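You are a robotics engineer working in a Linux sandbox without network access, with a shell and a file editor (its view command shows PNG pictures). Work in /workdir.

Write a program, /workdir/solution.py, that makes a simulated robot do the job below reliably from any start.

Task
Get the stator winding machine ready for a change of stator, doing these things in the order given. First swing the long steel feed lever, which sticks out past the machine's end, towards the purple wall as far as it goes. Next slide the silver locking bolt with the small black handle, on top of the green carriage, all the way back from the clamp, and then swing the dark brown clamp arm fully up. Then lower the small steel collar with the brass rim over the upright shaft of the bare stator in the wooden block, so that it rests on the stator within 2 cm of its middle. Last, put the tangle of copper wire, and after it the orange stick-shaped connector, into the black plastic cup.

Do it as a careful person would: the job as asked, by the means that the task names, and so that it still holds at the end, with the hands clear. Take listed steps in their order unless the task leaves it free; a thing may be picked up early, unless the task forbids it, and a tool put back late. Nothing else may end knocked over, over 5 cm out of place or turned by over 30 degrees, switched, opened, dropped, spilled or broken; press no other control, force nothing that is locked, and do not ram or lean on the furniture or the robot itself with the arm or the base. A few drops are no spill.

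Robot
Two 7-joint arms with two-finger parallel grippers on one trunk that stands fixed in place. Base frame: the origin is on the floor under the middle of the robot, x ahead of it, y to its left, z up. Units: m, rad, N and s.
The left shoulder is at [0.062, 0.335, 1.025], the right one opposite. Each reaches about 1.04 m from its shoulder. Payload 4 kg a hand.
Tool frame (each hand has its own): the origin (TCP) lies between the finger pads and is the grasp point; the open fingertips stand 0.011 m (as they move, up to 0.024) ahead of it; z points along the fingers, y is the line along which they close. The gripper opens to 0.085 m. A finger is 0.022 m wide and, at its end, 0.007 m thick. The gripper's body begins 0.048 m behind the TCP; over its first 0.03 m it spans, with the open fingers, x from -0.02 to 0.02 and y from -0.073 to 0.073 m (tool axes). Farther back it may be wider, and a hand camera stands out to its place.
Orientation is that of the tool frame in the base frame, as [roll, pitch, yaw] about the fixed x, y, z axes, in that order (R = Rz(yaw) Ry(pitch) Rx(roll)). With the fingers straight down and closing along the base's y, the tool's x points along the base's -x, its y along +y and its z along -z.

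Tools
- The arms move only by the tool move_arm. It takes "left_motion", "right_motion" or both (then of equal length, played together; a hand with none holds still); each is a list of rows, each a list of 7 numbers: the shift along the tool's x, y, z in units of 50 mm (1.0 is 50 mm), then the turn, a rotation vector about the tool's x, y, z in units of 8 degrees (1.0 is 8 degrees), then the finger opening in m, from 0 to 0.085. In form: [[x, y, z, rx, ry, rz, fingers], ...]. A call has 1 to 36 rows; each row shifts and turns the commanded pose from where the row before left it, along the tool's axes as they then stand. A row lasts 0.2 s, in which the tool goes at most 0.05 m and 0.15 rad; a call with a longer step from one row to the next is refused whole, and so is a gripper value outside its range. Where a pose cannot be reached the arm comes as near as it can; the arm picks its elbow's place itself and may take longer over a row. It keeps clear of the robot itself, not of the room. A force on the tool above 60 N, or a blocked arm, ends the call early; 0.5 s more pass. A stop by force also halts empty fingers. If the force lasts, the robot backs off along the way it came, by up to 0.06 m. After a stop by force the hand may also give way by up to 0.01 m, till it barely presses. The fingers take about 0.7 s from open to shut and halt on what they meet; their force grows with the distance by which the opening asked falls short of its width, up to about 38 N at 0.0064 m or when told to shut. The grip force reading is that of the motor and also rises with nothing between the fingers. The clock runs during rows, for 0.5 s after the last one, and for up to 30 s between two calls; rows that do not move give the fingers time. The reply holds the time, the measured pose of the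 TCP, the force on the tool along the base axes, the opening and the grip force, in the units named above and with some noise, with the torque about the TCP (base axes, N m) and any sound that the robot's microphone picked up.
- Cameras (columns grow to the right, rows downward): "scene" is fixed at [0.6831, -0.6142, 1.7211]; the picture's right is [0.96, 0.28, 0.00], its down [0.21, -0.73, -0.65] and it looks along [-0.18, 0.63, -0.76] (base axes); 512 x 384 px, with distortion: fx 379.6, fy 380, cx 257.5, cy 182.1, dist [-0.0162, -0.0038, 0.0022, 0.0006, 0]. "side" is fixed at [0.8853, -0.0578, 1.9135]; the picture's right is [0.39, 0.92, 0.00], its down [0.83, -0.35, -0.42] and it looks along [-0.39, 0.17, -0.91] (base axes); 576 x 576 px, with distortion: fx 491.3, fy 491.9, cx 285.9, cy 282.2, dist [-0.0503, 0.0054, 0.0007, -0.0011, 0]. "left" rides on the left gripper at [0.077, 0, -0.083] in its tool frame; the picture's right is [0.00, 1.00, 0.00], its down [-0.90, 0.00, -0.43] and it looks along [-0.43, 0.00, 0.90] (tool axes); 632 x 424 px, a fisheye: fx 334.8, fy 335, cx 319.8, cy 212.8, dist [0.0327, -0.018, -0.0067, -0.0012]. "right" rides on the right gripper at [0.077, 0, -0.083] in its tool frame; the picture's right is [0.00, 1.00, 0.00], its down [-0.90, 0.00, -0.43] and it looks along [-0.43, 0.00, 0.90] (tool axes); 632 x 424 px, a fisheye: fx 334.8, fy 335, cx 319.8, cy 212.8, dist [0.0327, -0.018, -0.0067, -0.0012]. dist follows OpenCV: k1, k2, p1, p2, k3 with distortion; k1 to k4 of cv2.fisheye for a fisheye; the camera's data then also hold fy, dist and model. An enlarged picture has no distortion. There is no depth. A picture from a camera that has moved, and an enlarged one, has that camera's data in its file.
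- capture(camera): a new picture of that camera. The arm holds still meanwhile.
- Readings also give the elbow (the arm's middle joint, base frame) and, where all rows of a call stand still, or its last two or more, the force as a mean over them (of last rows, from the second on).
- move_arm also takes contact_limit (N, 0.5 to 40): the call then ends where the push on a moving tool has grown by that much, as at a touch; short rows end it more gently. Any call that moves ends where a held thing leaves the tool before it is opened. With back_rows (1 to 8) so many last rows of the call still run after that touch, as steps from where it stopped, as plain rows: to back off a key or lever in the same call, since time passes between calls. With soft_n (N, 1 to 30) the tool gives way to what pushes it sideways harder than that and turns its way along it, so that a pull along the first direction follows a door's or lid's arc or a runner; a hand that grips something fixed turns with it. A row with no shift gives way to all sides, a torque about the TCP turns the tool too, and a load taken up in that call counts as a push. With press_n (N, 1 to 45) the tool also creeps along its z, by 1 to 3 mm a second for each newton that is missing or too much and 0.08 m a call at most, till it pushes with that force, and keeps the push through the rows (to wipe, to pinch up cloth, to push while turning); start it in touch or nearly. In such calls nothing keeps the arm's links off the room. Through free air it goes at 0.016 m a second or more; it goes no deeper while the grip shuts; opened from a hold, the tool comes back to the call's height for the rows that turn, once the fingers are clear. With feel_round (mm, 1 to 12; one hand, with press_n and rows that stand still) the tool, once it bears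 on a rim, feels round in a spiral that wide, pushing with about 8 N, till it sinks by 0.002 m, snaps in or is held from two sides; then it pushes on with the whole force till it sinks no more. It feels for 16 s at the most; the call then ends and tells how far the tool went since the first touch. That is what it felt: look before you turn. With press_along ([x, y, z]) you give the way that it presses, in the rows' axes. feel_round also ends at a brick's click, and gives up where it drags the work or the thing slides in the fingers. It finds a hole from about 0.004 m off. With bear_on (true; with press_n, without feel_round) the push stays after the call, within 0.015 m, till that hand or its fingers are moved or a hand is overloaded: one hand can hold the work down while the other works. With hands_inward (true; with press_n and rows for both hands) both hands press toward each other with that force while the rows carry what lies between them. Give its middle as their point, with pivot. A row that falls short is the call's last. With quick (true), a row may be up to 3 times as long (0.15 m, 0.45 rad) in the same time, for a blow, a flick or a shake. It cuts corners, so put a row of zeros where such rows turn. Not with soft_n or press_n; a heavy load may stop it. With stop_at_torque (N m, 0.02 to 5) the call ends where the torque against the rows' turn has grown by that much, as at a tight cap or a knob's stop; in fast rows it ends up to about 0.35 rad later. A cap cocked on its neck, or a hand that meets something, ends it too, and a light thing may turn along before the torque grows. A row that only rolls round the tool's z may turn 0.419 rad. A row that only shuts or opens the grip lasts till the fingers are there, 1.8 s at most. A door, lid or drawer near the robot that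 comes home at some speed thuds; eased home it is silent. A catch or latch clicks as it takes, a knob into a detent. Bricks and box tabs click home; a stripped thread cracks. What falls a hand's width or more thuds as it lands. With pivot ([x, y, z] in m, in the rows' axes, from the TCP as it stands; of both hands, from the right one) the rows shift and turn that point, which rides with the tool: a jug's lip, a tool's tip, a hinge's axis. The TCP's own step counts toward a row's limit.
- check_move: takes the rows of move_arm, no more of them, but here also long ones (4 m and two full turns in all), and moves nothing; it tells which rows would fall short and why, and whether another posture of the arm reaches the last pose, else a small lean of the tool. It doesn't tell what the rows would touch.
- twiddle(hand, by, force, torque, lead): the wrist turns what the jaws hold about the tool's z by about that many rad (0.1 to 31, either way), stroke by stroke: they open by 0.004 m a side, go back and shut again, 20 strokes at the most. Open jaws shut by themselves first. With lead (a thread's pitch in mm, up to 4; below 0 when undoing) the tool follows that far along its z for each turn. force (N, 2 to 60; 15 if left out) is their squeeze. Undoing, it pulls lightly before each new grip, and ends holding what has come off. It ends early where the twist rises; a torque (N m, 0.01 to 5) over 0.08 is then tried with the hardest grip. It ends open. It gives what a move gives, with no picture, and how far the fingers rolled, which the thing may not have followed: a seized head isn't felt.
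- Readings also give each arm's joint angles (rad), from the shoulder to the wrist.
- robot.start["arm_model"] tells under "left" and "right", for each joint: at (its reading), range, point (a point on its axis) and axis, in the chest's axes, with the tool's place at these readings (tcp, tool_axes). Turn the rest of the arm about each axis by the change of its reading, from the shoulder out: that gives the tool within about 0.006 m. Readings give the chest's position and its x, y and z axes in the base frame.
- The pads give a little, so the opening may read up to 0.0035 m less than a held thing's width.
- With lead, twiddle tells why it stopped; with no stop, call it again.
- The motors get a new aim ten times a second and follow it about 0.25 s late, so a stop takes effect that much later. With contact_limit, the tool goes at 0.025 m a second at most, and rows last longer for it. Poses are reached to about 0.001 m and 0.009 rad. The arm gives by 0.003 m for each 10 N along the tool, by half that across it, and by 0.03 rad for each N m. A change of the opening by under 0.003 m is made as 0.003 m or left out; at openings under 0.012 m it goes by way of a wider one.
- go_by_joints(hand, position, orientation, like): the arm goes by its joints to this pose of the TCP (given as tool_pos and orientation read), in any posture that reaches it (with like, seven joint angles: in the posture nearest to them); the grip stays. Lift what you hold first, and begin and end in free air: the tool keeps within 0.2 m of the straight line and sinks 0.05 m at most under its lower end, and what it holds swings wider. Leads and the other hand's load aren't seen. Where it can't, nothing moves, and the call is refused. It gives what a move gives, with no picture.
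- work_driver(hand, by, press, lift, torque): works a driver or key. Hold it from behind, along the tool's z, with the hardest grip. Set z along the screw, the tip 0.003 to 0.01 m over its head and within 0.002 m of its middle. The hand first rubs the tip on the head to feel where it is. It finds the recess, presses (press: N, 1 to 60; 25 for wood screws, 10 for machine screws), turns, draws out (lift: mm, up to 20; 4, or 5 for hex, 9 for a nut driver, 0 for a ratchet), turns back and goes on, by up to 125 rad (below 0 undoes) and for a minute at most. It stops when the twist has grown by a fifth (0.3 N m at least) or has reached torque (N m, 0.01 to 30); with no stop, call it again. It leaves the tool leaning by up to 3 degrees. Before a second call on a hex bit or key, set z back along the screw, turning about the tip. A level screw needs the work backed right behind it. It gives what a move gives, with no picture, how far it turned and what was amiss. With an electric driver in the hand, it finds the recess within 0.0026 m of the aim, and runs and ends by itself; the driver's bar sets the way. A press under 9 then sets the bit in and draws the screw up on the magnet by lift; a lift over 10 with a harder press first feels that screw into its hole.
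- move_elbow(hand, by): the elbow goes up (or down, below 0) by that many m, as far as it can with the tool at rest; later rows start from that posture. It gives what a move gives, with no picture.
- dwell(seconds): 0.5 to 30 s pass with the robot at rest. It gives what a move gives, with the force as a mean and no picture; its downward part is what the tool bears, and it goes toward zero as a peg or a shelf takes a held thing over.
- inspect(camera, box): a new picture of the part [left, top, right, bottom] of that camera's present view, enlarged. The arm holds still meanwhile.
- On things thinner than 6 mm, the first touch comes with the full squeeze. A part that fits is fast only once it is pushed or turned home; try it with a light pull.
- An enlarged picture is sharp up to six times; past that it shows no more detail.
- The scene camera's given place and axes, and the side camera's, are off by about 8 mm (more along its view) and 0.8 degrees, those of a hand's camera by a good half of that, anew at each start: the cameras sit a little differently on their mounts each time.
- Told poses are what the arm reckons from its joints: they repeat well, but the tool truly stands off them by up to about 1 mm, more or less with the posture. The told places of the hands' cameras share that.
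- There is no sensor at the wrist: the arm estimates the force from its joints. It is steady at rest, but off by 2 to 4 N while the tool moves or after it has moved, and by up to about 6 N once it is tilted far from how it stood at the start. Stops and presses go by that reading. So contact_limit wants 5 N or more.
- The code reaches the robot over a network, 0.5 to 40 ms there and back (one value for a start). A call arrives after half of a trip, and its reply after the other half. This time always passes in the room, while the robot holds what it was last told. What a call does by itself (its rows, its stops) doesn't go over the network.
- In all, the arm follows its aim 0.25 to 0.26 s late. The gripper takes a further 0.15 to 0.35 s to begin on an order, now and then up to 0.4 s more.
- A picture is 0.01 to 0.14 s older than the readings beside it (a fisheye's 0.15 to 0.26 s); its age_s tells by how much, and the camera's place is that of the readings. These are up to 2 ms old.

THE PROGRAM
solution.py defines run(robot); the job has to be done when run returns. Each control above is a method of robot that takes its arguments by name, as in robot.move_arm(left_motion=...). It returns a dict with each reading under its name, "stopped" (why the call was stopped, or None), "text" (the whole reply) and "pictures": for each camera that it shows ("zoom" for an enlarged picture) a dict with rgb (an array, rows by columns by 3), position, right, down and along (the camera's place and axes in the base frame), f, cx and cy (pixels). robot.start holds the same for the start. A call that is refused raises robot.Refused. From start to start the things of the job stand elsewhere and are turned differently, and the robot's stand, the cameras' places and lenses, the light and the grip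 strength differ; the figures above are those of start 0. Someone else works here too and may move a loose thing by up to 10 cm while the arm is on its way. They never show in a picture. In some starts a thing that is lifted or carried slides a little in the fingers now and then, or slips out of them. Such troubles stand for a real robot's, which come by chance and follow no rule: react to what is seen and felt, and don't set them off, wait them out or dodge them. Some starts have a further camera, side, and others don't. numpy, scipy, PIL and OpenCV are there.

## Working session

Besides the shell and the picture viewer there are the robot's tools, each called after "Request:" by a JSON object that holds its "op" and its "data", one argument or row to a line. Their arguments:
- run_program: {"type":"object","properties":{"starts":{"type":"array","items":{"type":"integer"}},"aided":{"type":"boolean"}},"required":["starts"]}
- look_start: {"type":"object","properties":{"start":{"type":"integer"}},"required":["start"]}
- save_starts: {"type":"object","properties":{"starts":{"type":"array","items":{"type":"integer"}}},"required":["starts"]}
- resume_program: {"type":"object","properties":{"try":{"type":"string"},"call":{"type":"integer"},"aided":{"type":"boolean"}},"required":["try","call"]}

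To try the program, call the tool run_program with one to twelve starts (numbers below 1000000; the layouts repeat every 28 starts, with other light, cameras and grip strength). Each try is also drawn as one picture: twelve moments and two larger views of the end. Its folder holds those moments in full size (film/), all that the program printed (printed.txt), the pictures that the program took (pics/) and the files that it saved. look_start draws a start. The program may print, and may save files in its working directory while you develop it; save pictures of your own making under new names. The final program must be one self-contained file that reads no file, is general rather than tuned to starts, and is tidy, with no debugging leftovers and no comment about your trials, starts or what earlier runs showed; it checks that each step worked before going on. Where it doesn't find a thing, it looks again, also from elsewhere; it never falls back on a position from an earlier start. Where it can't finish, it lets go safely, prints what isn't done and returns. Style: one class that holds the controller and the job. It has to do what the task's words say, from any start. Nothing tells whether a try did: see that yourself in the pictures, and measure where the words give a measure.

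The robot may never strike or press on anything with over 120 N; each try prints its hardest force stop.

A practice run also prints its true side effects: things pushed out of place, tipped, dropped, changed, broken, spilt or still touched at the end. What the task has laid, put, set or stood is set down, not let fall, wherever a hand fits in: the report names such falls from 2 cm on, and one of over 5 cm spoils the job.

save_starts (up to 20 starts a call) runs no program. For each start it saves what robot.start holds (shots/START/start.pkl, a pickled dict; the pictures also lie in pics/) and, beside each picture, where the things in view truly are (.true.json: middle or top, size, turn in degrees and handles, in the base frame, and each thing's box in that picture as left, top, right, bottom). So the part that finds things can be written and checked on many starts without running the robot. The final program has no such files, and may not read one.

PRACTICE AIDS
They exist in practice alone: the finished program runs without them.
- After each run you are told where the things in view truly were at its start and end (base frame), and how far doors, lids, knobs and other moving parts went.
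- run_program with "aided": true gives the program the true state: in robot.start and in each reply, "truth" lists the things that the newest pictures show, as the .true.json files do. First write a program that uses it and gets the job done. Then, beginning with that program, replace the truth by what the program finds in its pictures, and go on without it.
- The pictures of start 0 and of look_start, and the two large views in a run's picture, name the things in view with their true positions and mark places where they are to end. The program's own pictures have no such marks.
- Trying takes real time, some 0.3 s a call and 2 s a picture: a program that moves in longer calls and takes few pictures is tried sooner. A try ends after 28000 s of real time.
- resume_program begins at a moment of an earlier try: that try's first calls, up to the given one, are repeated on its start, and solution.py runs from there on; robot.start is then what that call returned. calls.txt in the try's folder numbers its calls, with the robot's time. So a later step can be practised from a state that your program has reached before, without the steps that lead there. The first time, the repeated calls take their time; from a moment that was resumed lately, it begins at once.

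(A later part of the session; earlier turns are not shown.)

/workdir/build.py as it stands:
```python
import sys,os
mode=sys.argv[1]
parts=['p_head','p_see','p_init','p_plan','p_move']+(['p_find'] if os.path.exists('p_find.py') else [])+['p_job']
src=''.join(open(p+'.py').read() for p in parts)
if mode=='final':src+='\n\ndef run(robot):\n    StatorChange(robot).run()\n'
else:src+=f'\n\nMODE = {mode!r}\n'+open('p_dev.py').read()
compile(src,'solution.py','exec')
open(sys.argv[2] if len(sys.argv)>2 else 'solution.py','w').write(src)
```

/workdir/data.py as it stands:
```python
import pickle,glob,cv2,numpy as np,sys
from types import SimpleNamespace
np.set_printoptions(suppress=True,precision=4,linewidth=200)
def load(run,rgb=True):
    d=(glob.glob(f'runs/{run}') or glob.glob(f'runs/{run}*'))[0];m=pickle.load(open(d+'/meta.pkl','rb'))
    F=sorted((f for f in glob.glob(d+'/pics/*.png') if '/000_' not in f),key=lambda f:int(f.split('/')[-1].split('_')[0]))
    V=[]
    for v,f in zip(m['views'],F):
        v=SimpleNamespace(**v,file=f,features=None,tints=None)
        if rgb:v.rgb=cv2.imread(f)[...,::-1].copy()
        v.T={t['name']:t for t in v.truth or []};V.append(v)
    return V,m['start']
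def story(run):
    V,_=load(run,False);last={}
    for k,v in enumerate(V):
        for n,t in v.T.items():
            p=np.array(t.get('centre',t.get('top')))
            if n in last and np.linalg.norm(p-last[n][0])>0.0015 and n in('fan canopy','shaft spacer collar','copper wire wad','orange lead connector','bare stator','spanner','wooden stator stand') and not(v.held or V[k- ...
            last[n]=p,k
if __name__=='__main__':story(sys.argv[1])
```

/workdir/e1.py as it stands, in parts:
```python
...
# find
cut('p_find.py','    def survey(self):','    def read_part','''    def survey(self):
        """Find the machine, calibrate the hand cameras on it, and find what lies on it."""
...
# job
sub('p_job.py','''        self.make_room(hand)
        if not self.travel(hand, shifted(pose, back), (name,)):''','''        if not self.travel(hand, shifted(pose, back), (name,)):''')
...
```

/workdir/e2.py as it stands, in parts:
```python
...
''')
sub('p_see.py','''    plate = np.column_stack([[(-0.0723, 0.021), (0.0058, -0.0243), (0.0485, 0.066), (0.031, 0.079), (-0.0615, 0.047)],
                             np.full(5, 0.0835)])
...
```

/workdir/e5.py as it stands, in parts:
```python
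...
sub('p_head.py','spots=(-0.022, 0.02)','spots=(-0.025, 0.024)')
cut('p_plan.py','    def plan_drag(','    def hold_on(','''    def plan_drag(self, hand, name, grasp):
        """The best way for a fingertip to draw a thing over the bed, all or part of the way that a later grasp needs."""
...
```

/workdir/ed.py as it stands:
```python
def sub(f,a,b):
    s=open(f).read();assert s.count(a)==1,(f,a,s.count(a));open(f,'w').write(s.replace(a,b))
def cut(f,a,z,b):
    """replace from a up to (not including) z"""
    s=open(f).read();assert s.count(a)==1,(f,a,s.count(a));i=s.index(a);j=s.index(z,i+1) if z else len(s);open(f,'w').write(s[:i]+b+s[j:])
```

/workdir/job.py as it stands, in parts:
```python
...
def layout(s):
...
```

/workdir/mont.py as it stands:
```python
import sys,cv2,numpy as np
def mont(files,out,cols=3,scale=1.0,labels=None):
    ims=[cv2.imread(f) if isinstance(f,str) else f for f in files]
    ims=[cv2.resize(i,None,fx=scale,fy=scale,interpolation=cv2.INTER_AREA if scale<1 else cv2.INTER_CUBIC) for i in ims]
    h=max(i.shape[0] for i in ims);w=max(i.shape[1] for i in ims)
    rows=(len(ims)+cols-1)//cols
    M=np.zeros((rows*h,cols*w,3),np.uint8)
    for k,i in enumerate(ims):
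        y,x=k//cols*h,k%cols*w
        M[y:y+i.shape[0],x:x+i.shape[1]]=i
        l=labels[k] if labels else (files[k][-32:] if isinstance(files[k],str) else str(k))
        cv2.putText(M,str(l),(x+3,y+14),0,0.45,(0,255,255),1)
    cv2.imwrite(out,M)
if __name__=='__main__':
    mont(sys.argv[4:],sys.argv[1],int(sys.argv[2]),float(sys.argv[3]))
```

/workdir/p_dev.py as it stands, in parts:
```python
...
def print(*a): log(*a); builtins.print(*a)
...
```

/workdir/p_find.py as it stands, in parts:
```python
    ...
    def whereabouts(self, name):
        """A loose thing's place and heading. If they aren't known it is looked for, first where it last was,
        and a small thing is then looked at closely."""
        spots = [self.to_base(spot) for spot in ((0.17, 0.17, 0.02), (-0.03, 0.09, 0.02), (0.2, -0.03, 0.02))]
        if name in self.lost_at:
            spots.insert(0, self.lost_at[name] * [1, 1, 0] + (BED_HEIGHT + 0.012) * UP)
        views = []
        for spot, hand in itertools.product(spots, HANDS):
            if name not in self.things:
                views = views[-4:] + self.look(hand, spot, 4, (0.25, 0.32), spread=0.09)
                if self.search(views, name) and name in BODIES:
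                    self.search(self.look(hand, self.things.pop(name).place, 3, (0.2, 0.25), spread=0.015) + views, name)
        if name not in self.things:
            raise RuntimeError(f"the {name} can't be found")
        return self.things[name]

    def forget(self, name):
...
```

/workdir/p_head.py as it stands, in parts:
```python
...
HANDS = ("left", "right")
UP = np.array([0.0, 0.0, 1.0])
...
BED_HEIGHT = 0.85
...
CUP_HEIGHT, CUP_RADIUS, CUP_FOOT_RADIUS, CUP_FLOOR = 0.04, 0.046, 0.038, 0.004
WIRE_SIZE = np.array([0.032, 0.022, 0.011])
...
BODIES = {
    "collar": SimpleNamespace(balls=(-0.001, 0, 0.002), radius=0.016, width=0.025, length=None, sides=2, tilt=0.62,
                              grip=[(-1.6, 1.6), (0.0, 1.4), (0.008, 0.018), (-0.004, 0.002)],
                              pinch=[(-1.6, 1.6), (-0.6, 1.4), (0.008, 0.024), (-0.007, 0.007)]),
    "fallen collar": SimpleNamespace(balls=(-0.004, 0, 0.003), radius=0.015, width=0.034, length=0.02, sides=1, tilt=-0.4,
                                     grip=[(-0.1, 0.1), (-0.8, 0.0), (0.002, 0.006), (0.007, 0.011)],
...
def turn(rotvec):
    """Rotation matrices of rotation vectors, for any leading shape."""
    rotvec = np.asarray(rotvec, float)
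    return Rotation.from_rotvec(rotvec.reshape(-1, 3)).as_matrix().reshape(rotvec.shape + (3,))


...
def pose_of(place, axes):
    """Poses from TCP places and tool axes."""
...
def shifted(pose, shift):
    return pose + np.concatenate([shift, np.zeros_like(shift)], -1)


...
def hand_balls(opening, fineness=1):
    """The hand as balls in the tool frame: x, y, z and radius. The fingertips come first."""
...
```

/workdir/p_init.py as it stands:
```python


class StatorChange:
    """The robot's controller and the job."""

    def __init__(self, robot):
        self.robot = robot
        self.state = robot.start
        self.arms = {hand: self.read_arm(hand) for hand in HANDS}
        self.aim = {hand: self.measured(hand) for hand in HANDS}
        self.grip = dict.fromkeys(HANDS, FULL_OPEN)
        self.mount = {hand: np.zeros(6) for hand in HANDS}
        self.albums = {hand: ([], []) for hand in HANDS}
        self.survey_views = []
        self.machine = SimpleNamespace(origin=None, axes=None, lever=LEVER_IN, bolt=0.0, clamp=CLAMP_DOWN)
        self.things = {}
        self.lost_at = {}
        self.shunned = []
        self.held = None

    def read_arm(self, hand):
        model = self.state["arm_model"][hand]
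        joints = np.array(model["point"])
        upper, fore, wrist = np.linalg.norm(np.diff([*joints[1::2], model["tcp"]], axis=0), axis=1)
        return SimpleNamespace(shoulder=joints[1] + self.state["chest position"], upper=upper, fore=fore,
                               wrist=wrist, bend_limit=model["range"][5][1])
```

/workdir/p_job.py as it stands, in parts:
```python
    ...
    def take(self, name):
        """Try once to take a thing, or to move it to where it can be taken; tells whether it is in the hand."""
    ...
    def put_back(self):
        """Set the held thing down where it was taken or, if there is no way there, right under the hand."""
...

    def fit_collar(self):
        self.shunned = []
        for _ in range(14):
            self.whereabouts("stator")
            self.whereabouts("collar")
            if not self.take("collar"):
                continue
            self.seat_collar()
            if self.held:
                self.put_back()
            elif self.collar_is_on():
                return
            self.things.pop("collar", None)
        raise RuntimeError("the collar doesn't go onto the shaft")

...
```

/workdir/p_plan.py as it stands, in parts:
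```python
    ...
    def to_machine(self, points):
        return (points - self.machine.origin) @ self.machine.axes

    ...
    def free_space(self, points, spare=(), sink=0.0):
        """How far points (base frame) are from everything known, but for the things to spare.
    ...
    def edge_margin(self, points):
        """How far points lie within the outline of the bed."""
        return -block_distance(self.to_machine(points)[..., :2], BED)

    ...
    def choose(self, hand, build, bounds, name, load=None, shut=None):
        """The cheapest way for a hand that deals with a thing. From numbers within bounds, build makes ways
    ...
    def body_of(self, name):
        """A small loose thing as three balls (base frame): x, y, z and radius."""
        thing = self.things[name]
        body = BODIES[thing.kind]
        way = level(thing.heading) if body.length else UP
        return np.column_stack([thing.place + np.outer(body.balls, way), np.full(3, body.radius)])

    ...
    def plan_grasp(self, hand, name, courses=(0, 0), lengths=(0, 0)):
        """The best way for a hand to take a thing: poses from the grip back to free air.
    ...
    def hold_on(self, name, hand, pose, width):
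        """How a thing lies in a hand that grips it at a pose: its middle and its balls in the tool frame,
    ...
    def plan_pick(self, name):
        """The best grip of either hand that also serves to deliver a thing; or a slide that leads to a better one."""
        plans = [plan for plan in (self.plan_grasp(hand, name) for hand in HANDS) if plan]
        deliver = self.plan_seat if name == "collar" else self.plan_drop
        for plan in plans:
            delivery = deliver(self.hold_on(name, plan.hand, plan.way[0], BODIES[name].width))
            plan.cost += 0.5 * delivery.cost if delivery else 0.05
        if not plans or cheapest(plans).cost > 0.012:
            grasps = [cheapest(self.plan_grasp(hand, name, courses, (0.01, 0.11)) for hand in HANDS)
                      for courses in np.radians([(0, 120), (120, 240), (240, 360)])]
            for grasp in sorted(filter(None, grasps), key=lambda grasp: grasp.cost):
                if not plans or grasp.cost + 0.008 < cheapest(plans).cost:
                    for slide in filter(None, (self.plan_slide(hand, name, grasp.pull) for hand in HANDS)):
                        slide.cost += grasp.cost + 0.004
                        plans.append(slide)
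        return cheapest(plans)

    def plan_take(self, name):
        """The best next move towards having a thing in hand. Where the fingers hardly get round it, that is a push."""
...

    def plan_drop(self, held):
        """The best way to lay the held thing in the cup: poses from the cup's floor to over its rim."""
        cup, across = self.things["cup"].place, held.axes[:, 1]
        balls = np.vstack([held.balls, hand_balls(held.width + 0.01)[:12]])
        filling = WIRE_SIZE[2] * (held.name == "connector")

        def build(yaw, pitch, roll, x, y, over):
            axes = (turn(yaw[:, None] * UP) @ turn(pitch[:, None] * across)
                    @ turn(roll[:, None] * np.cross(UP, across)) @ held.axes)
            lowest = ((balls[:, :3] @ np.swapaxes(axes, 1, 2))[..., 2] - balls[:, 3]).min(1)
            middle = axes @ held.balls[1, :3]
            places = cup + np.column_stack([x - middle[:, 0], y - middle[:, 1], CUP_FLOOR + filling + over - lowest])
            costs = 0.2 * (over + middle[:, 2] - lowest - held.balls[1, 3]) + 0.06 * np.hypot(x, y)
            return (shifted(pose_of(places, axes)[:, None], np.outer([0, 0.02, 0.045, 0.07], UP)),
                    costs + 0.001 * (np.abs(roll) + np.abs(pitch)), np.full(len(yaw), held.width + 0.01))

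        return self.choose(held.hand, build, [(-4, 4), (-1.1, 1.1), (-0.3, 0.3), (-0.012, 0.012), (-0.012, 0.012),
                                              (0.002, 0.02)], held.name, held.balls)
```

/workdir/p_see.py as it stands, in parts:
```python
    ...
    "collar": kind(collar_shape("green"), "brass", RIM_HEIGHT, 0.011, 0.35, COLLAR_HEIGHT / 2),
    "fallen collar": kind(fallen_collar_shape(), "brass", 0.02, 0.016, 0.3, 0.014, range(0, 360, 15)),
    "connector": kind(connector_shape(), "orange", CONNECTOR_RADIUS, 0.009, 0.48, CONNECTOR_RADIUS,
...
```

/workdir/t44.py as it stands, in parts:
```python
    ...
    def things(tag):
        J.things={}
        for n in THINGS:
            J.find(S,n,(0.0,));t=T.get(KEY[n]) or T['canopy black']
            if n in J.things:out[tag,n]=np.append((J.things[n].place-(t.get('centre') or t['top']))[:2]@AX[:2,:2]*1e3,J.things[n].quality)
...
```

```bash
cd /workdir && cat p_dev.py; cat t48.py; cat job.py
```

```text
import pickle, traceback, time, sys
import builtins
LOG = open('log.txt', 'w')
def log(*a): builtins.print(*a, file=LOG, flush=True)
def print(*a): log(*a); builtins.print(*a)
np.set_printoptions(suppress=True, precision=4, linewidth=200)
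KEY = {'stator': 'wooden stator stand', 'cup': 'fan canopy', 'collar': 'shaft spacer collar', 'wire': 'copper wire wad', 'connector': 'orange lead connector'}


class Spy:
    def __init__(s, robot):
        s._r = robot; s.start = robot.start; s.Refused = robot.Refused; s.truth = {}; s.last = None; s.n = 0
        s.note(robot.start.get('truth'))
    def note(s, t):
        if isinstance(t, dict): t = t.get('things')
        s.last = t
        for x in t or []: s.truth[x['name']] = x
    def __getattr__(s, name):
        def call(**kw):
            try: r = getattr(s._r, name)(**kw)
            except s.Refused as e: log('REFUSED', name, e); raise
            s.n += 1
            if name == 'capture': s.note(r.get('truth'))
            if name in ('move_arm', 'go_by_joints'):
                h = kw.get('hand') or ('left' if 'left_motion' in kw else 'right')
                odd = [k for k in r if ' ' in k and 'joint' not in k and 'chest' not in k and 'mean force' not in k and 'stop' not in k]
                log(f"  [{s.n}] t{r['time_s']:.0f} {h[0]} n{len(kw.get(h + '_motion', []))} {r[h + '_tool_pos']} F{r[h + '_ft_force']} o{r[h + '_opening']} g{r[h + '_gripper_force']} q{np.round(r[h + '_joint angles'], 1).tolist()}",
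                      str(r['stopped'] or '')[:75], r.get('heard') or '', odd or '')
            elif r.get('heard'): log(f"  [{s.n}] {name}", r.get('heard'))
            return r
        return call


def brief(x):
    if isinstance(x, SimpleNamespace):
        if hasattr(x, 'cost'): return f"<{x.hand} {np.round(x.way[0], 3).tolist()} o{x.opening:.3f} gap{x.gap * 1e3:.1f} c{x.cost * 1e3:.1f} {x.act} {x.pull}>"
        if hasattr(x, 'quality'): return f"<{x.kind[:1]}{x.place} h{np.degrees(x.heading):.0f} q{x.quality:.2f}>"
    if isinstance(x, tuple): return ' '.join(map(brief, x))
    if isinstance(x, float): return f'{x:.4f}'
    if isinstance(x, np.ndarray) and x.ndim > 1: return 'ok'
    return str(x)


class Dev(StatorChange):
    views = []
    def snap(self, hand):
        v = super().snap(hand); self.views.append(v)
        f = sys._getframe(1); tags = []
        while f and len(tags) < 4:
            if f.f_code.co_name[0] != '<' and f.f_code.co_name != 'traced': tags.append(f.f_code.co_name + (':' + f.f_locals['name'] if isinstance(f.f_locals.get('name'), str) else ''))
            f = f.f_back
        v.hand = hand; v.tag = tags; v.truth = self.robot.last; v.call = self.robot.n; v.held = self.held.name if self.held else None
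        log(f"  [{self.robot.n}] snap {len(self.views) - 1} {hand} {tags[:3]}")
        return v
    def told(self, name):
        t = self.robot.truth.get(KEY.get(name)) or self.robot.truth.get({'lever': 'feed lever', 'bolt': 'clamp locking bolt', 'clamp': 'shaft clamp'}.get(name))
        if not t: return ''
        if name not in KEY: return f"TRUE {t['now']}"
        e = f" err{((self.things[name].place - t['centre']) * 1000).round(1)}" if name in self.things else ''
        return f"TRUE {t['centre']} yaw{t['yaw']} tilt{t['tilt']}{e}"
    def dump(self):
        pickle.dump(dict(views=[{k: x for k, x in vars(v).items() if k not in ('rgb', 'features', 'tints')} for v in self.views], mount=self.mount, machine=vars(self.machine),
                         start={k: x for k, x in self.robot.start.items() if k != 'pictures'}), open('meta.pkl', 'wb'))


def trace(fn):
    def traced(self, *a, **kw):
        r = getattr(StatorChange, fn)(self, *a, **kw)
        name = next((x for x in a if isinstance(x, str) and x not in HANDS), '')
        if fn == 'fit_thing' and len(a[0]) > 1: return r
        log('*', fn, name, brief(r), brief(self.things.get(name, '')) if fn == 'find' else '', self.told(name) if fn in ('find', 'confirm', 'read_part') else '',
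            (self.machine.origin, np.degrees(bearing(self.machine.axes[:, 0])).round(2)) if 'machine' in fn else '')
        return r
    setattr(Dev, fn, traced)
for fn in 'guess_machine fit_machine read_part find confirm fit_thing fit_rings plan_take watch slide grasp take holding sight_shaft thread_collar seat_collar collar_is_on put_back straddle'.split(): trace(fn)


def run(robot):
    job = Dev(Spy(robot))
    t = time.process_time()
    try:
        job.run()
    except Exception:
        print(traceback.format_exc())
    log('cpu', time.process_time() - t)
    job.dump()
from job import *
import time
V,J=mload('037_start61');J.things={}
S=[v for v in V if 'survey' in v.tag[:2]]
for n in THINGS:J.find(S,n,(0.0,))
print('upright',J.things['collar']);J.things.pop('collar')
W=[v for v in V if 'whereabouts:collar' in v.tag];X=np.array([0.816,0.096,0.864]);ims=[]
for k in range(0,len(W)-3,4):
    t=time.time();vs=W[k:k+4];F=[J.fit_thing(vs,'fallen collar',s,0.8*KINDS['fallen collar'].size) for s in J.paint_spots(vs,'fallen collar',0,8)];F.sort(key=lambda f:-f.quality)
    print(k,[(((f.place-X)*1e3).round()[:2].tolist(),round(np.degrees(f.heading)),round(f.quality,2),J.convinces('collar',f)) for f in F[:3]],'%.1fs'%(time.time()-t))
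    if k<12:ims+=[draw(v,KINDS['fallen collar'].shape,F[0].place,turn(F[0].heading*UP),X,0.07,200) for v in vs]
mont(ims,'v/a.png',4)
import os
exec(''.join(open(p+'.py').read() for p in ['p_head','p_see','p_init','p_plan','p_move','p_find']))
from data import *
from mont import mont
import env
from env import RUNS,origin,AX,crop,orth,cload
def log(*a):pass
def blank():
    J=StatorChange.__new__(StatorChange);J.machine=SimpleNamespace(lever=LEVER_IN,bolt=0.0,clamp=CLAMP_DOWN);J.things={};J.held=None;J.shunned=[];return J
def draw(v,shape,place,axes,X=None,size=0.1,n=240):
    X=place if X is None else X
    im=crop(v,X,size,n);d=unit(X-v.place);a=unit(np.cross(v.axes[:,1],d));b=np.cross(d,a)
    for _,_,s in placed(shape,place,axes):
        P=s[:,:3]+s[:,6:]*unit(np.cross(s[:,:3]-v.place,s[:,3:6]));r=P-v.place;r=r*(np.linalg.norm(X-v.place)/(r@d))[:,None]
        for p in np.stack([r@a,r@b],1)/size*(n-1)+(n-1)/2:cv2.circle(im,tuple(np.round(p*16).astype(int).tolist()),12,(0,255,255),-1,cv2.LINE_AA,4)
    return im
import re,functools
NEW=sorted(d[5:] for d in glob.glob('runs/0*') if d[5:8]>='025' and os.path.exists(d+'/meta.pkl'))
KEY={'stator':'wooden stator stand','cup':'fan canopy','collar':'shaft spacer collar','wire':'copper wire wad','connector':'orange lead connector'}
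@functools.lru_cache(2)
def mload(r):
    V,S=load(r+'/');m=pickle.load(open(f'runs/{r}/meta.pkl','rb'));J=blank();J.machine=SimpleNamespace(**m['machine']);J.state=S;J.mount=m['mount']
    J.arms={h:J.read_arm(h) for h in HANDS}
    for v in V:seat_view(v,m['mount'][v.hand])
    return V,J
def layout(s):
    S=pickle.load(open(f'shots/{s}/start.pkl','rb'));import json
    T={}
    for f in glob.glob(f'shots/{s}/pics/*.true.json'):
        d=json.load(open(f));d=d['things'] if isinstance(d,dict) else d
        for t in d:T[t['name']]=t
    J=blank();J.state=S;J.arms={h:J.read_arm(h) for h in HANDS};J.aim={h:J.measured(h) for h in HANDS};J.grip=dict.fromkeys(HANDS,0.05)
    J.machine=SimpleNamespace(origin=np.array(T['feed lever']['pivot'][:2]+[0.85]),axes=AX,lever=LEVER_OUT,bolt=BOLT_TRAVEL,clamp=CLAMP_UP)
    for n,k in KEY.items():
        t=T.get(k) or T['canopy black'];p=np.array(t.get('centre') or t['top']);p[2]=0.85+KINDS[n].middle
        J.things[n]=SimpleNamespace(kind=n,place=p,heading=np.radians(t['yaw']+(90 if n=='connector' else 0)))
    return J
def nearest(J,pose,opening,spare=(),n=4):
    balls=hand_balls(opening);P=pose[:3]+balls[:,:3]@axes_of(pose).T;g=J.free_space(P,spare,0.007*(balls[:,3]<0.005))-balls[:,3]
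    for k in np.argsort(g)[:n]:print('  gap %.1f'%(g[k]*1e3),'ball',np.round(balls[k]*1e3),'at',np.round(J.to_machine(P[k])*1e3))
```

```bash
cd /workdir && python3 t48.py; grep -n "collar" runs/037_start61/log.txt | head -40
```

```text
upright namespace(kind='collar', place=array([0.7634, 0.1273, 0.865 ]), heading=np.float64(0.0), quality=np.float64(1.7409404686519079))
0 [([5.0, -4.0], -14, np.float64(1.66), True), ([-192.0, 28.0], 45, np.float64(0.96), np.False_), ([-44.0, -218.0], 201, np.float64(0.76), np.False_)] 1.6s
4 [([3.0, 1.0], -8, np.float64(1.79), True), ([-118.0, -24.0], 45, np.float64(1.12), True), ([177.0, -210.0], 229, np.float64(0.98), np.False_)] 1.7s
8 [([4.0, -3.0], 345, np.float64(1.72), True), ([155.0, -188.0], 224, np.float64(0.89), np.False_), ([-143.0, -39.0], 225, np.float64(0.76), np.False_)] 2.1s
12 [([2.0, 1.0], 6, np.float64(1.64), True), ([201.0, -225.0], 233, np.float64(1.11), np.False_), ([-138.0, -38.0], 223, np.float64(0.82), np.False_)] 1.8s
16 [([1.0, 3.0], 348, np.float64(1.26), True), ([-198.0, -133.0], 318, np.float64(0.92), np.False_), ([-209.0, -243.0], 75, np.float64(0.74), np.False_)] 1.7s
20 [([1.0, 3.0], -1, np.float64(0.75), np.False_), ([-213.0, -140.0], 313, np.float64(0.75), np.False_), ([-110.0, -22.0], 328, np.float64(0.71), np.False_)] 1.6s
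24 [([-1.0, 0.0], 360, np.float64(1.28), True), ([212.0, -224.0], 41, np.float64(1.04), np.False_), ([-113.0, -163.0], 72, np.float64(0.81), np.False_)] 1.8s
28 [([2.0, 2.0], -3, np.float64(1.29), True), ([33.0, 268.0], 177, np.float64(0.86), np.False_), ([337.0, 58.0], 121, np.float64(0.8), np.False_)] 1.7s
29:* find collar True <c[0.7634 0.1272 0.865 ] h0 q1.74> TRUE [0.763, 0.127, 0.865] yaw-45.0 tilt0 err[0.4 0.2 0. ] 
103:* plan_take collar <left [0.757, 0.13, 0.891, 0.437, -0.173, -0.376] o0.036 gap7.0 c3.3 lift [0. 0. 0.]>   
106:  [108] snap 20 left ['watch:collar', 'take:collar', 'fit_collar']
107:* fit_thing collar <c[0.7622 0.126  0.865 ] h0 q2.17>   
108:* confirm collar True  TRUE [0.763, 0.127, 0.865] yaw-45.0 tilt0 err[-0.8 -1.   0. ] 
109:* watch collar True   
112:  [112] snap 21 left ['watch:collar', 'take:collar', 'fit_collar']
113:* fit_thing collar <c[0.7618 0.1264 0.865 ] h0 q2.09>   
114:* confirm collar True  TRUE [0.763, 0.127, 0.865] yaw-45.0 tilt0 err[-1.2 -0.6  0. ] 
115:* watch collar True   
118:* grasp collar None   
122:* take collar False   
124:  [120] snap 22 left ['look', 'whereabouts:collar', 'fit_collar']
126:  [123] snap 23 left ['look', 'whereabouts:collar', 'fit_collar']
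128:  [126] snap 24 left ['look', 'whereabouts:collar', 'fit_collar']
130:  [129] snap 25 left ['look', 'whereabouts:collar', 'fit_collar']
131:* find collar False  TRUE [0.816, 0.096, 0.864] yaw-98.0 tilt101 
132:* find collar False  TRUE [0.816, 0.096, 0.864] yaw-98.0 tilt101 
135:  [133] snap 26 right ['look', 'whereabouts:collar', 'fit_collar']
137:  [136] snap 27 right ['look', 'whereabouts:collar', 'fit_collar']
139:  [139] snap 28 right ['look', 'whereabouts:collar', 'fit_collar']
141:  [142] snap 29 right ['look', 'whereabouts:collar', 'fit_collar']
142:* find collar False  TRUE [0.816, 0.096, 0.864] yaw-98.0 tilt101 
143:* find collar False  TRUE [0.816, 0.096, 0.864] yaw-98.0 tilt101 
146:  [146] snap 30 left ['look', 'whereabouts:collar', 'fit_collar']
148:  [149] snap 31 left ['look', 'whereabouts:collar', 'fit_collar']
150:  [152] snap 32 left ['look', 'whereabouts:collar', 'fit_collar']
152:  [155] snap 33 left ['look', 'whereabouts:collar', 'fit_collar']
153:* find collar False  TRUE [0.816, 0.096, 0.864] yaw-98.0 tilt101 
154:* find collar False  TRUE [0.816, 0.096, 0.864] yaw-98.0 tilt101 
157:  [159] snap 34 right ['look', 'whereabouts:collar', 'fit_collar']
159:  [162] snap 35 right ['look', 'whereabouts:collar', 'fit_collar']
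161:  [165] snap 36 right ['look', 'whereabouts:collar', 'fit_collar']
163:  [168] snap 37 right ['look', 'whereabouts:collar', 'fit_collar']
164:* find collar False  TRUE [0.816, 0.096, 0.864] yaw-98.0 tilt101 
165:* find collar False  TRUE [0.816, 0.096, 0.864] yaw-98.0 tilt101 
168:  [172] snap 38 left ['look', 'whereabouts:collar', 'fit_collar']
170:  [175] snap 39 left ['look', 'whereabouts:collar', 'fit_collar']
172:  [178] snap 40 left ['look', 'whereabouts:collar', 'fit_collar']
174:  [181] snap 41 left ['look', 'whereabouts:collar', 'fit_collar']
```

View /workdir/v/a.png

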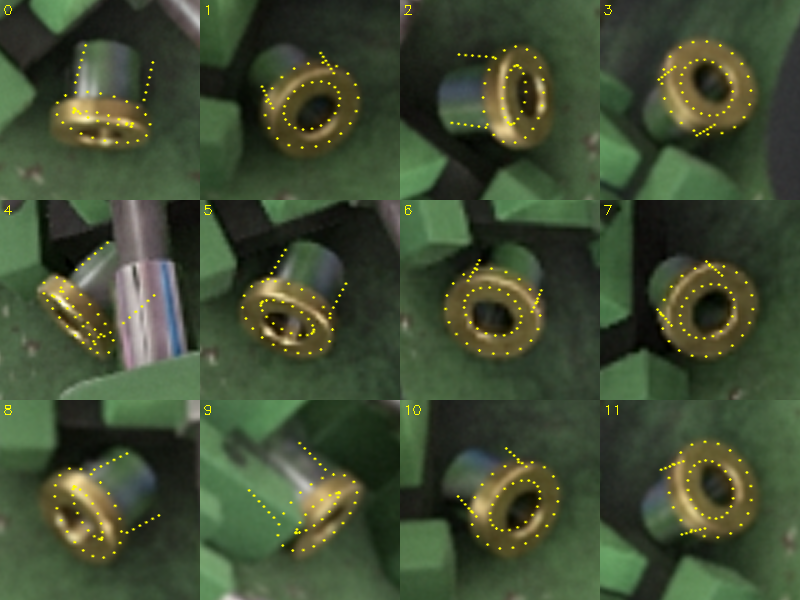

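```bash
cd /workdir && python3 - <<'E'
from ed import *
sub('p_see.py','"brass", 0.02, 0.016, 0.3, 0.014','"brass", 0.02, 0.016, 0.36, 0.014')
sub('p_init.py','        self.lost_at = {}\n','        self.first_seen = {}\n        self.lost_at = {}\n')
sub('p_find.py','''            raise RuntimeError(f"the {name} can't be found")
''','''            raise RuntimeError(f"the {name} can't be found")
        self.first_seen.setdefault(name, self.things[name].place)
''')
sub('p_plan.py','''        plans = [plan for plan in (self.plan_grasp(hand, name) for hand in HANDS) if plan]
        deliver = self.plan_seat if name == "collar" else self.plan_drop
        for plan in plans:
            delivery = deliver(self.hold_on(name, plan.hand, plan.way[0], BODIES[name].width))
''','''        plans, kind = [plan for plan in (self.plan_grasp(hand, name) for hand in HANDS) if plan], self.things[name].kind
        deliver = self.plan_seat if kind == "collar" else self.plan_drop
        for plan in plans:
            delivery = deliver(self.hold_on(name, plan.hand, plan.way[0], BODIES[name].width))
''')
cut('p_plan.py','    def plan_drop(self, held):',None,'''    def plan_drop(self, held):
        """The best way to lay the held thing in the cup or, if it is the collar, to stand it where it first stood:
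        poses from where it is let go to free air."""
        if held.name == "collar":
            floor, leeway, rock = self.first_seen["collar"] * [1, 1, 0] + BED_HEIGHT * UP, 0.03, 0.55
        else:
            filling = WIRE_SIZE[2] * (held.name == "connector")
            floor, leeway, rock = self.things["cup"].place + (CUP_FLOOR + filling) * UP, 0.012, 1.1
        balls, across = np.vstack([held.balls, hand_balls(held.width + 0.01)[:12]]), held.axes[:, 1]

        def build(yaw, pitch, roll, x, y, over):
            axes = (turn(yaw[:, None] * UP) @ turn(pitch[:, None] * across)
                    @ turn(roll[:, None] * np.cross(UP, across)) @ held.axes)
            lowest = ((balls[:, :3] @ np.swapaxes(axes, 1, 2))[..., 2] - balls[:, 3]).min(1)
            middle = axes @ held.balls[1, :3]
            places = floor + np.column_stack([x - middle[:, 0], y - middle[:, 1], over - lowest])
            costs = 0.2 * (over + middle[:, 2] - lowest - held.balls[1, 3]) + 0.06 * np.hypot(x, y)
            return (shifted(pose_of(places, axes)[:, None], np.outer([0, 0.02, 0.045, 0.07], UP)),
                    costs + 0.001 * (np.abs(roll) + np.abs(pitch)), np.full(len(yaw), held.width + 0.01))

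        return self.choose(held.hand, build, [(-4, 4), (-rock, rock), (-0.3, 0.3), (-leeway, leeway), (-leeway, leeway),
                                              (0.002, 0.02)], held.name, held.balls)
''')
sub('p_job.py','''    def fit_collar(self):
        self.shunned = []
        for _ in range(14):
            self.whereabouts("stator")
            self.whereabouts("collar")
            if not self.take("collar"):
                continue
''','''    def stand_collar(self):
        """Stand the collar, which was picked up from its side, on the bed."""
        plan = self.plan_drop(self.held)
        if plan:
            self.held.way = np.vstack([shifted(plan.way[0], -0.02 * UP), plan.way])
        self.put_back()

    def fit_collar(self):
        self.shunned = []
        for _ in range(14):
            self.whereabouts("stator")
            self.whereabouts("collar")
            if not self.take("collar"):
                continue
            if self.held.kind == "fallen collar":
                self.stand_collar()
                continue
''')
sub('job.py',"J.shunned=[];return J","J.shunned=[];J.first_seen={};J.lost_at={};return J")
E
cat > t49.py <<'E'
from job import *
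import sys,time
from multiprocessing import Pool
def one(s):
    rng=np.random.default_rng(s);J=layout(s);home=J.things['collar'].place;J.first_seen['collar']=home;out=[]
    for k in range(3):
        while True:
            p=home+np.append(rng.normal(0,0.035,2),0);p[2]=0.864;h=rng.uniform(0,2*np.pi)
            J.things['collar']=SimpleNamespace(kind='fallen collar',place=p,heading=h);b=J.body_of('collar')
            if (J.free_space(b[:,:3],('collar',),1.0)-b[:,3]).min()>0 and J.edge_margin(p)>0.015:break
        t=time.time();steps=[]
        for _ in range(4):
            P=J.plan_take('collar')
            if not P:steps.append('NONE');break
            steps.append(f'{P.act}:{P.hand[0]} c{P.cost*1e3:.0f} g{P.gap*1e3:.0f}')
            if P.act=='lift':
                D=J.plan_drop(J.hold_on('collar',P.hand,P.way[0],0.025))
                steps.append(f'tilt{P.numbers[4]:.2f} '+(f'drop c{D.cost*1e3:.0f} g{D.gap*1e3:.0f} n{np.round(D.numbers,3).tolist()}' if D else 'NODROP'));break
            J.things['collar'].place=J.things['collar'].place+P.pull
        out.append(f'{s} uv{np.round(J.to_machine(p)[:2],3)} h{np.degrees(h):.0f} {steps} {time.time()-t:.0f}s')
    return '\n'.join(out)
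with Pool(2) as p:
    for r in p.imap(one,[0,2,5,7,9,12,15,18,21,25]):print(r,flush=True)
E
OMP_NUM_THREADS=1 python3 t49.py
```

```text
0 uv[0.13  0.158] h15 ['slide:r c22 g6', 'lift:l c11 g6', 'tilt0.00 drop c6 g7 n[-2.177, -0.55, -0.29, 0.016, -0.01, 0.012]'] 26s
0 uv[0.119 0.148] h329 ['lift:l c13 g4', 'tilt-0.06 drop c5 g7 n[-1.187, -0.55, -0.276, 0.014, 0.001, 0.011]'] 9s
0 uv[0.186 0.155] h196 ['lift:l c10 g7', 'tilt-0.44 drop c3 g7 n[1.101, -0.501, -0.177, 0.017, -0.009, 0.002]'] 3s
2 uv[0.178 0.147] h293 ['slide:l c66 g2', 'slide:l c73 g-1', 'push:r c59 g4', 'push:r c43 g4'] 297s
2 uv[0.158 0.153] h152 ['push:l c42 g2', 'slide:r c34 g3', 'lift:r c22 g2', 'tilt-0.57 drop c3 g7 n[-2.995, -0.517, 0.034, 0.007, 0.001, 0.006]'] 127s
2 uv[0.167 0.14 ] h125 ['lift:l c12 g7', 'tilt-0.27 drop c5 g7 n[3.331, -0.55, -0.3, 0.007, 0.002, 0.012]'] 4s
5 uv[0.127 0.153] h186 ['NONE'] 53s
5 uv[0.147 0.16 ] h18 ['push:l c68 g3', 'push:l c46 g1', 'slide:l c27 g7', 'slide:l c21 g3'] 189s
5 uv[0.152 0.169] h200 ['NONE'] 56s
Still running in the background as job /tmp/bash_jobs.1000/77c67c79afd4 (pid 11193).
```

```bash
cd /workdir && kill -- -$(cat /tmp/bash_jobs.1000/77c67c79afd4/pid); cat /tmp/bash_jobs.1000/77c67c79afd4/stdout | tail -n +10; python3 res.py 037_start61 "job.first_seen['collar'] = np.array([0.7634, 0.1273, 0.865]); job.lost_at['collar'] = job.first_seen['collar']; job.grip['left'] = 0.05; job.fingers('left', 0.05); job.fit_collar()"; sed -n 116,124p runs/037_start61/log.txt; sed -n 112,121p runs/037_start61/calls.txt | cut -c1-200
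```

```text
  [113] t268 l n2 [0.7559, 0.1282, 0.8903] F[0.4, 1.5, 0.8] o0.0364 g0.1 q[0.3, 0.8, -0.0, 1.2, -0.1, 0.6, 0.2]   
  [114] t270 l n3 [0.7559, 0.1283, 0.8905] F[1.4, 1.6, 2.0] o0.0231 g39.6 q[0.3, 0.8, -0.0, 1.2, -0.1, 0.6, 0.2]   
* grasp collar None   
  [115] t272 l n9 [0.7458, 0.1328, 0.9756] F[1.3, 0.7, -1.7] o0.0 g29.4 q[0.3, 0.7, -0.0, 1.2, -0.1, 0.8, 0.2] stopped in row 9 (left hand): the held thing left the tool; the commanded p  
  [117] t275 l n3 [0.7458, 0.1329, 0.9757] F[2.0, 1.5, -0.8] o0.0503 g0.0 q[0.3, 0.7, -0.0, 1.2, -0.1, 0.8, 0.2]   
* holding  False   
* take collar False   
  [118] t277 l n5 [0.7112, 0.1331, 1.0164] F[0.1, 0.1, -2.9] o0.0503 g0.1 q[0.4, 0.8, 0.1, 0.7, -0.1, 1.5, -0.3]   
  [120] snap 22 left ['look', 'whereabouts:collar', 'fit_collar']
112 266.6 s capture
113 268.5 s move_arm
114 270.2 s move_arm
115 272.4 s move_arm
116 273.4 s dwell
117 275.2 s move_arm
118 276.9 s move_arm
119 277.9 s dwell
120 277.9 s capture
121 280.5 s move_arm
```

Request:
{"op": "resume_program", "data": {
  "try": "037_start61",
  "call": 117,
  "aided": true
}}

```text
start 61: the program ran to its end; ended at 1125 s after 283 calls; force stops 0; side effects: shaft collar tipped; shaft collar was dropped, not set down; shaft spacer collar was let fall 6 cm into its place; picture: runs/040_start61/film.png
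truly, at the start (base frame, m): feed lever middle [0.635, -0.142, 0.932], turned to 56.0 degrees (shut 0.0, open 56.0); clamp locking bolt middle [0.912, 0.195, 1.04], slid to 0.055 (shut 0.0, open 0.055); shaft clamp middle [0.949, 0.243, 1.025], turned to -0.0 degrees (shut 0.0, open 115.0); shaft spacer collar middle [0.763, 0.127, 0.865], turned -45.0 degrees; bare stator middle [0.611, 0.031, 0.981], turned -45.0 degrees; copper wire wad middle [0.752, 0.243, 0.855], turned -45.0 degrees; canopy black top [0.699, 0.155, 0.854], turned -45.0 degrees; orange lead connector middle [0.644, -0.132, 0.856], turned -45.0 degrees; wooden stator stand middle [0.611, 0.031, 0.9], turned 45.0 degrees
truly, at the end (base frame, m): feed lever middle [0.709, -0.229, 0.932], turned to -0.0 degrees (shut 0.0, open 56.0); clamp locking bolt middle [0.823, 0.106, 1.04], slid to 0.0 (shut 0.0, open 0.055); shaft clamp middle [0.864, 0.157, 1.045], turned to 115.0 degrees (shut 0.0, open 115.0); shaft spacer collar middle [0.816, 0.096, 0.864], turned -98.0 degrees; bare stator middle [0.611, 0.031, 0.981], turned -45.0 degrees; copper wire wad middle [0.748, 0.199, 0.855], turned -44.0 degrees; canopy black top [0.697, 0.156, 0.854], turned -45.0 degrees; orange lead connector middle [0.644, -0.132, 0.856], turned -45.0 degrees
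truly, parts that move: feed lever turns from 0 (shut) to 56 (open) degrees: 56 at the start, -0 to 56 on the way, -0 at the end; clamp locking bolt slides from 0 (shut) to 55 (open) mm: 55 at the start, -0 to 55 on the way, 0 at the end; shaft clamp turns from 0 (shut) to 115 (open) degrees: -0 at the start, -0 to 115 on the way, 115 at the end; stator slide slides from 0 (shut) to 70 (open) mm: 70 at the start, -0 to 70 on the way, -0 at the end; winding flyer turns from 0 (shut) to 360 (open) degrees: 0 at the start, 0 to 0 on the way, 0 at the end
origin [ 0.7567 -0.1185  0.85  ]
Traceback (most recent call last):
  File "solution.py", line 1706, in run
    job.first_seen['collar'] = np.array([0.7634, 0.1273, 0.865]); job.lost_at['collar'] = job.first_seen['collar']; job.grip['left'] = 0.05; job.fingers('left', 0.05); job.fit_collar()
                                                                                                                                                                        ~~~~~~~~~~~~~~^^
  File "solution.py", line 1543, in fit_collar
    raise RuntimeError("the collar doesn't go onto the shaft")
RuntimeError: the collar doesn't go onto the shaft
```

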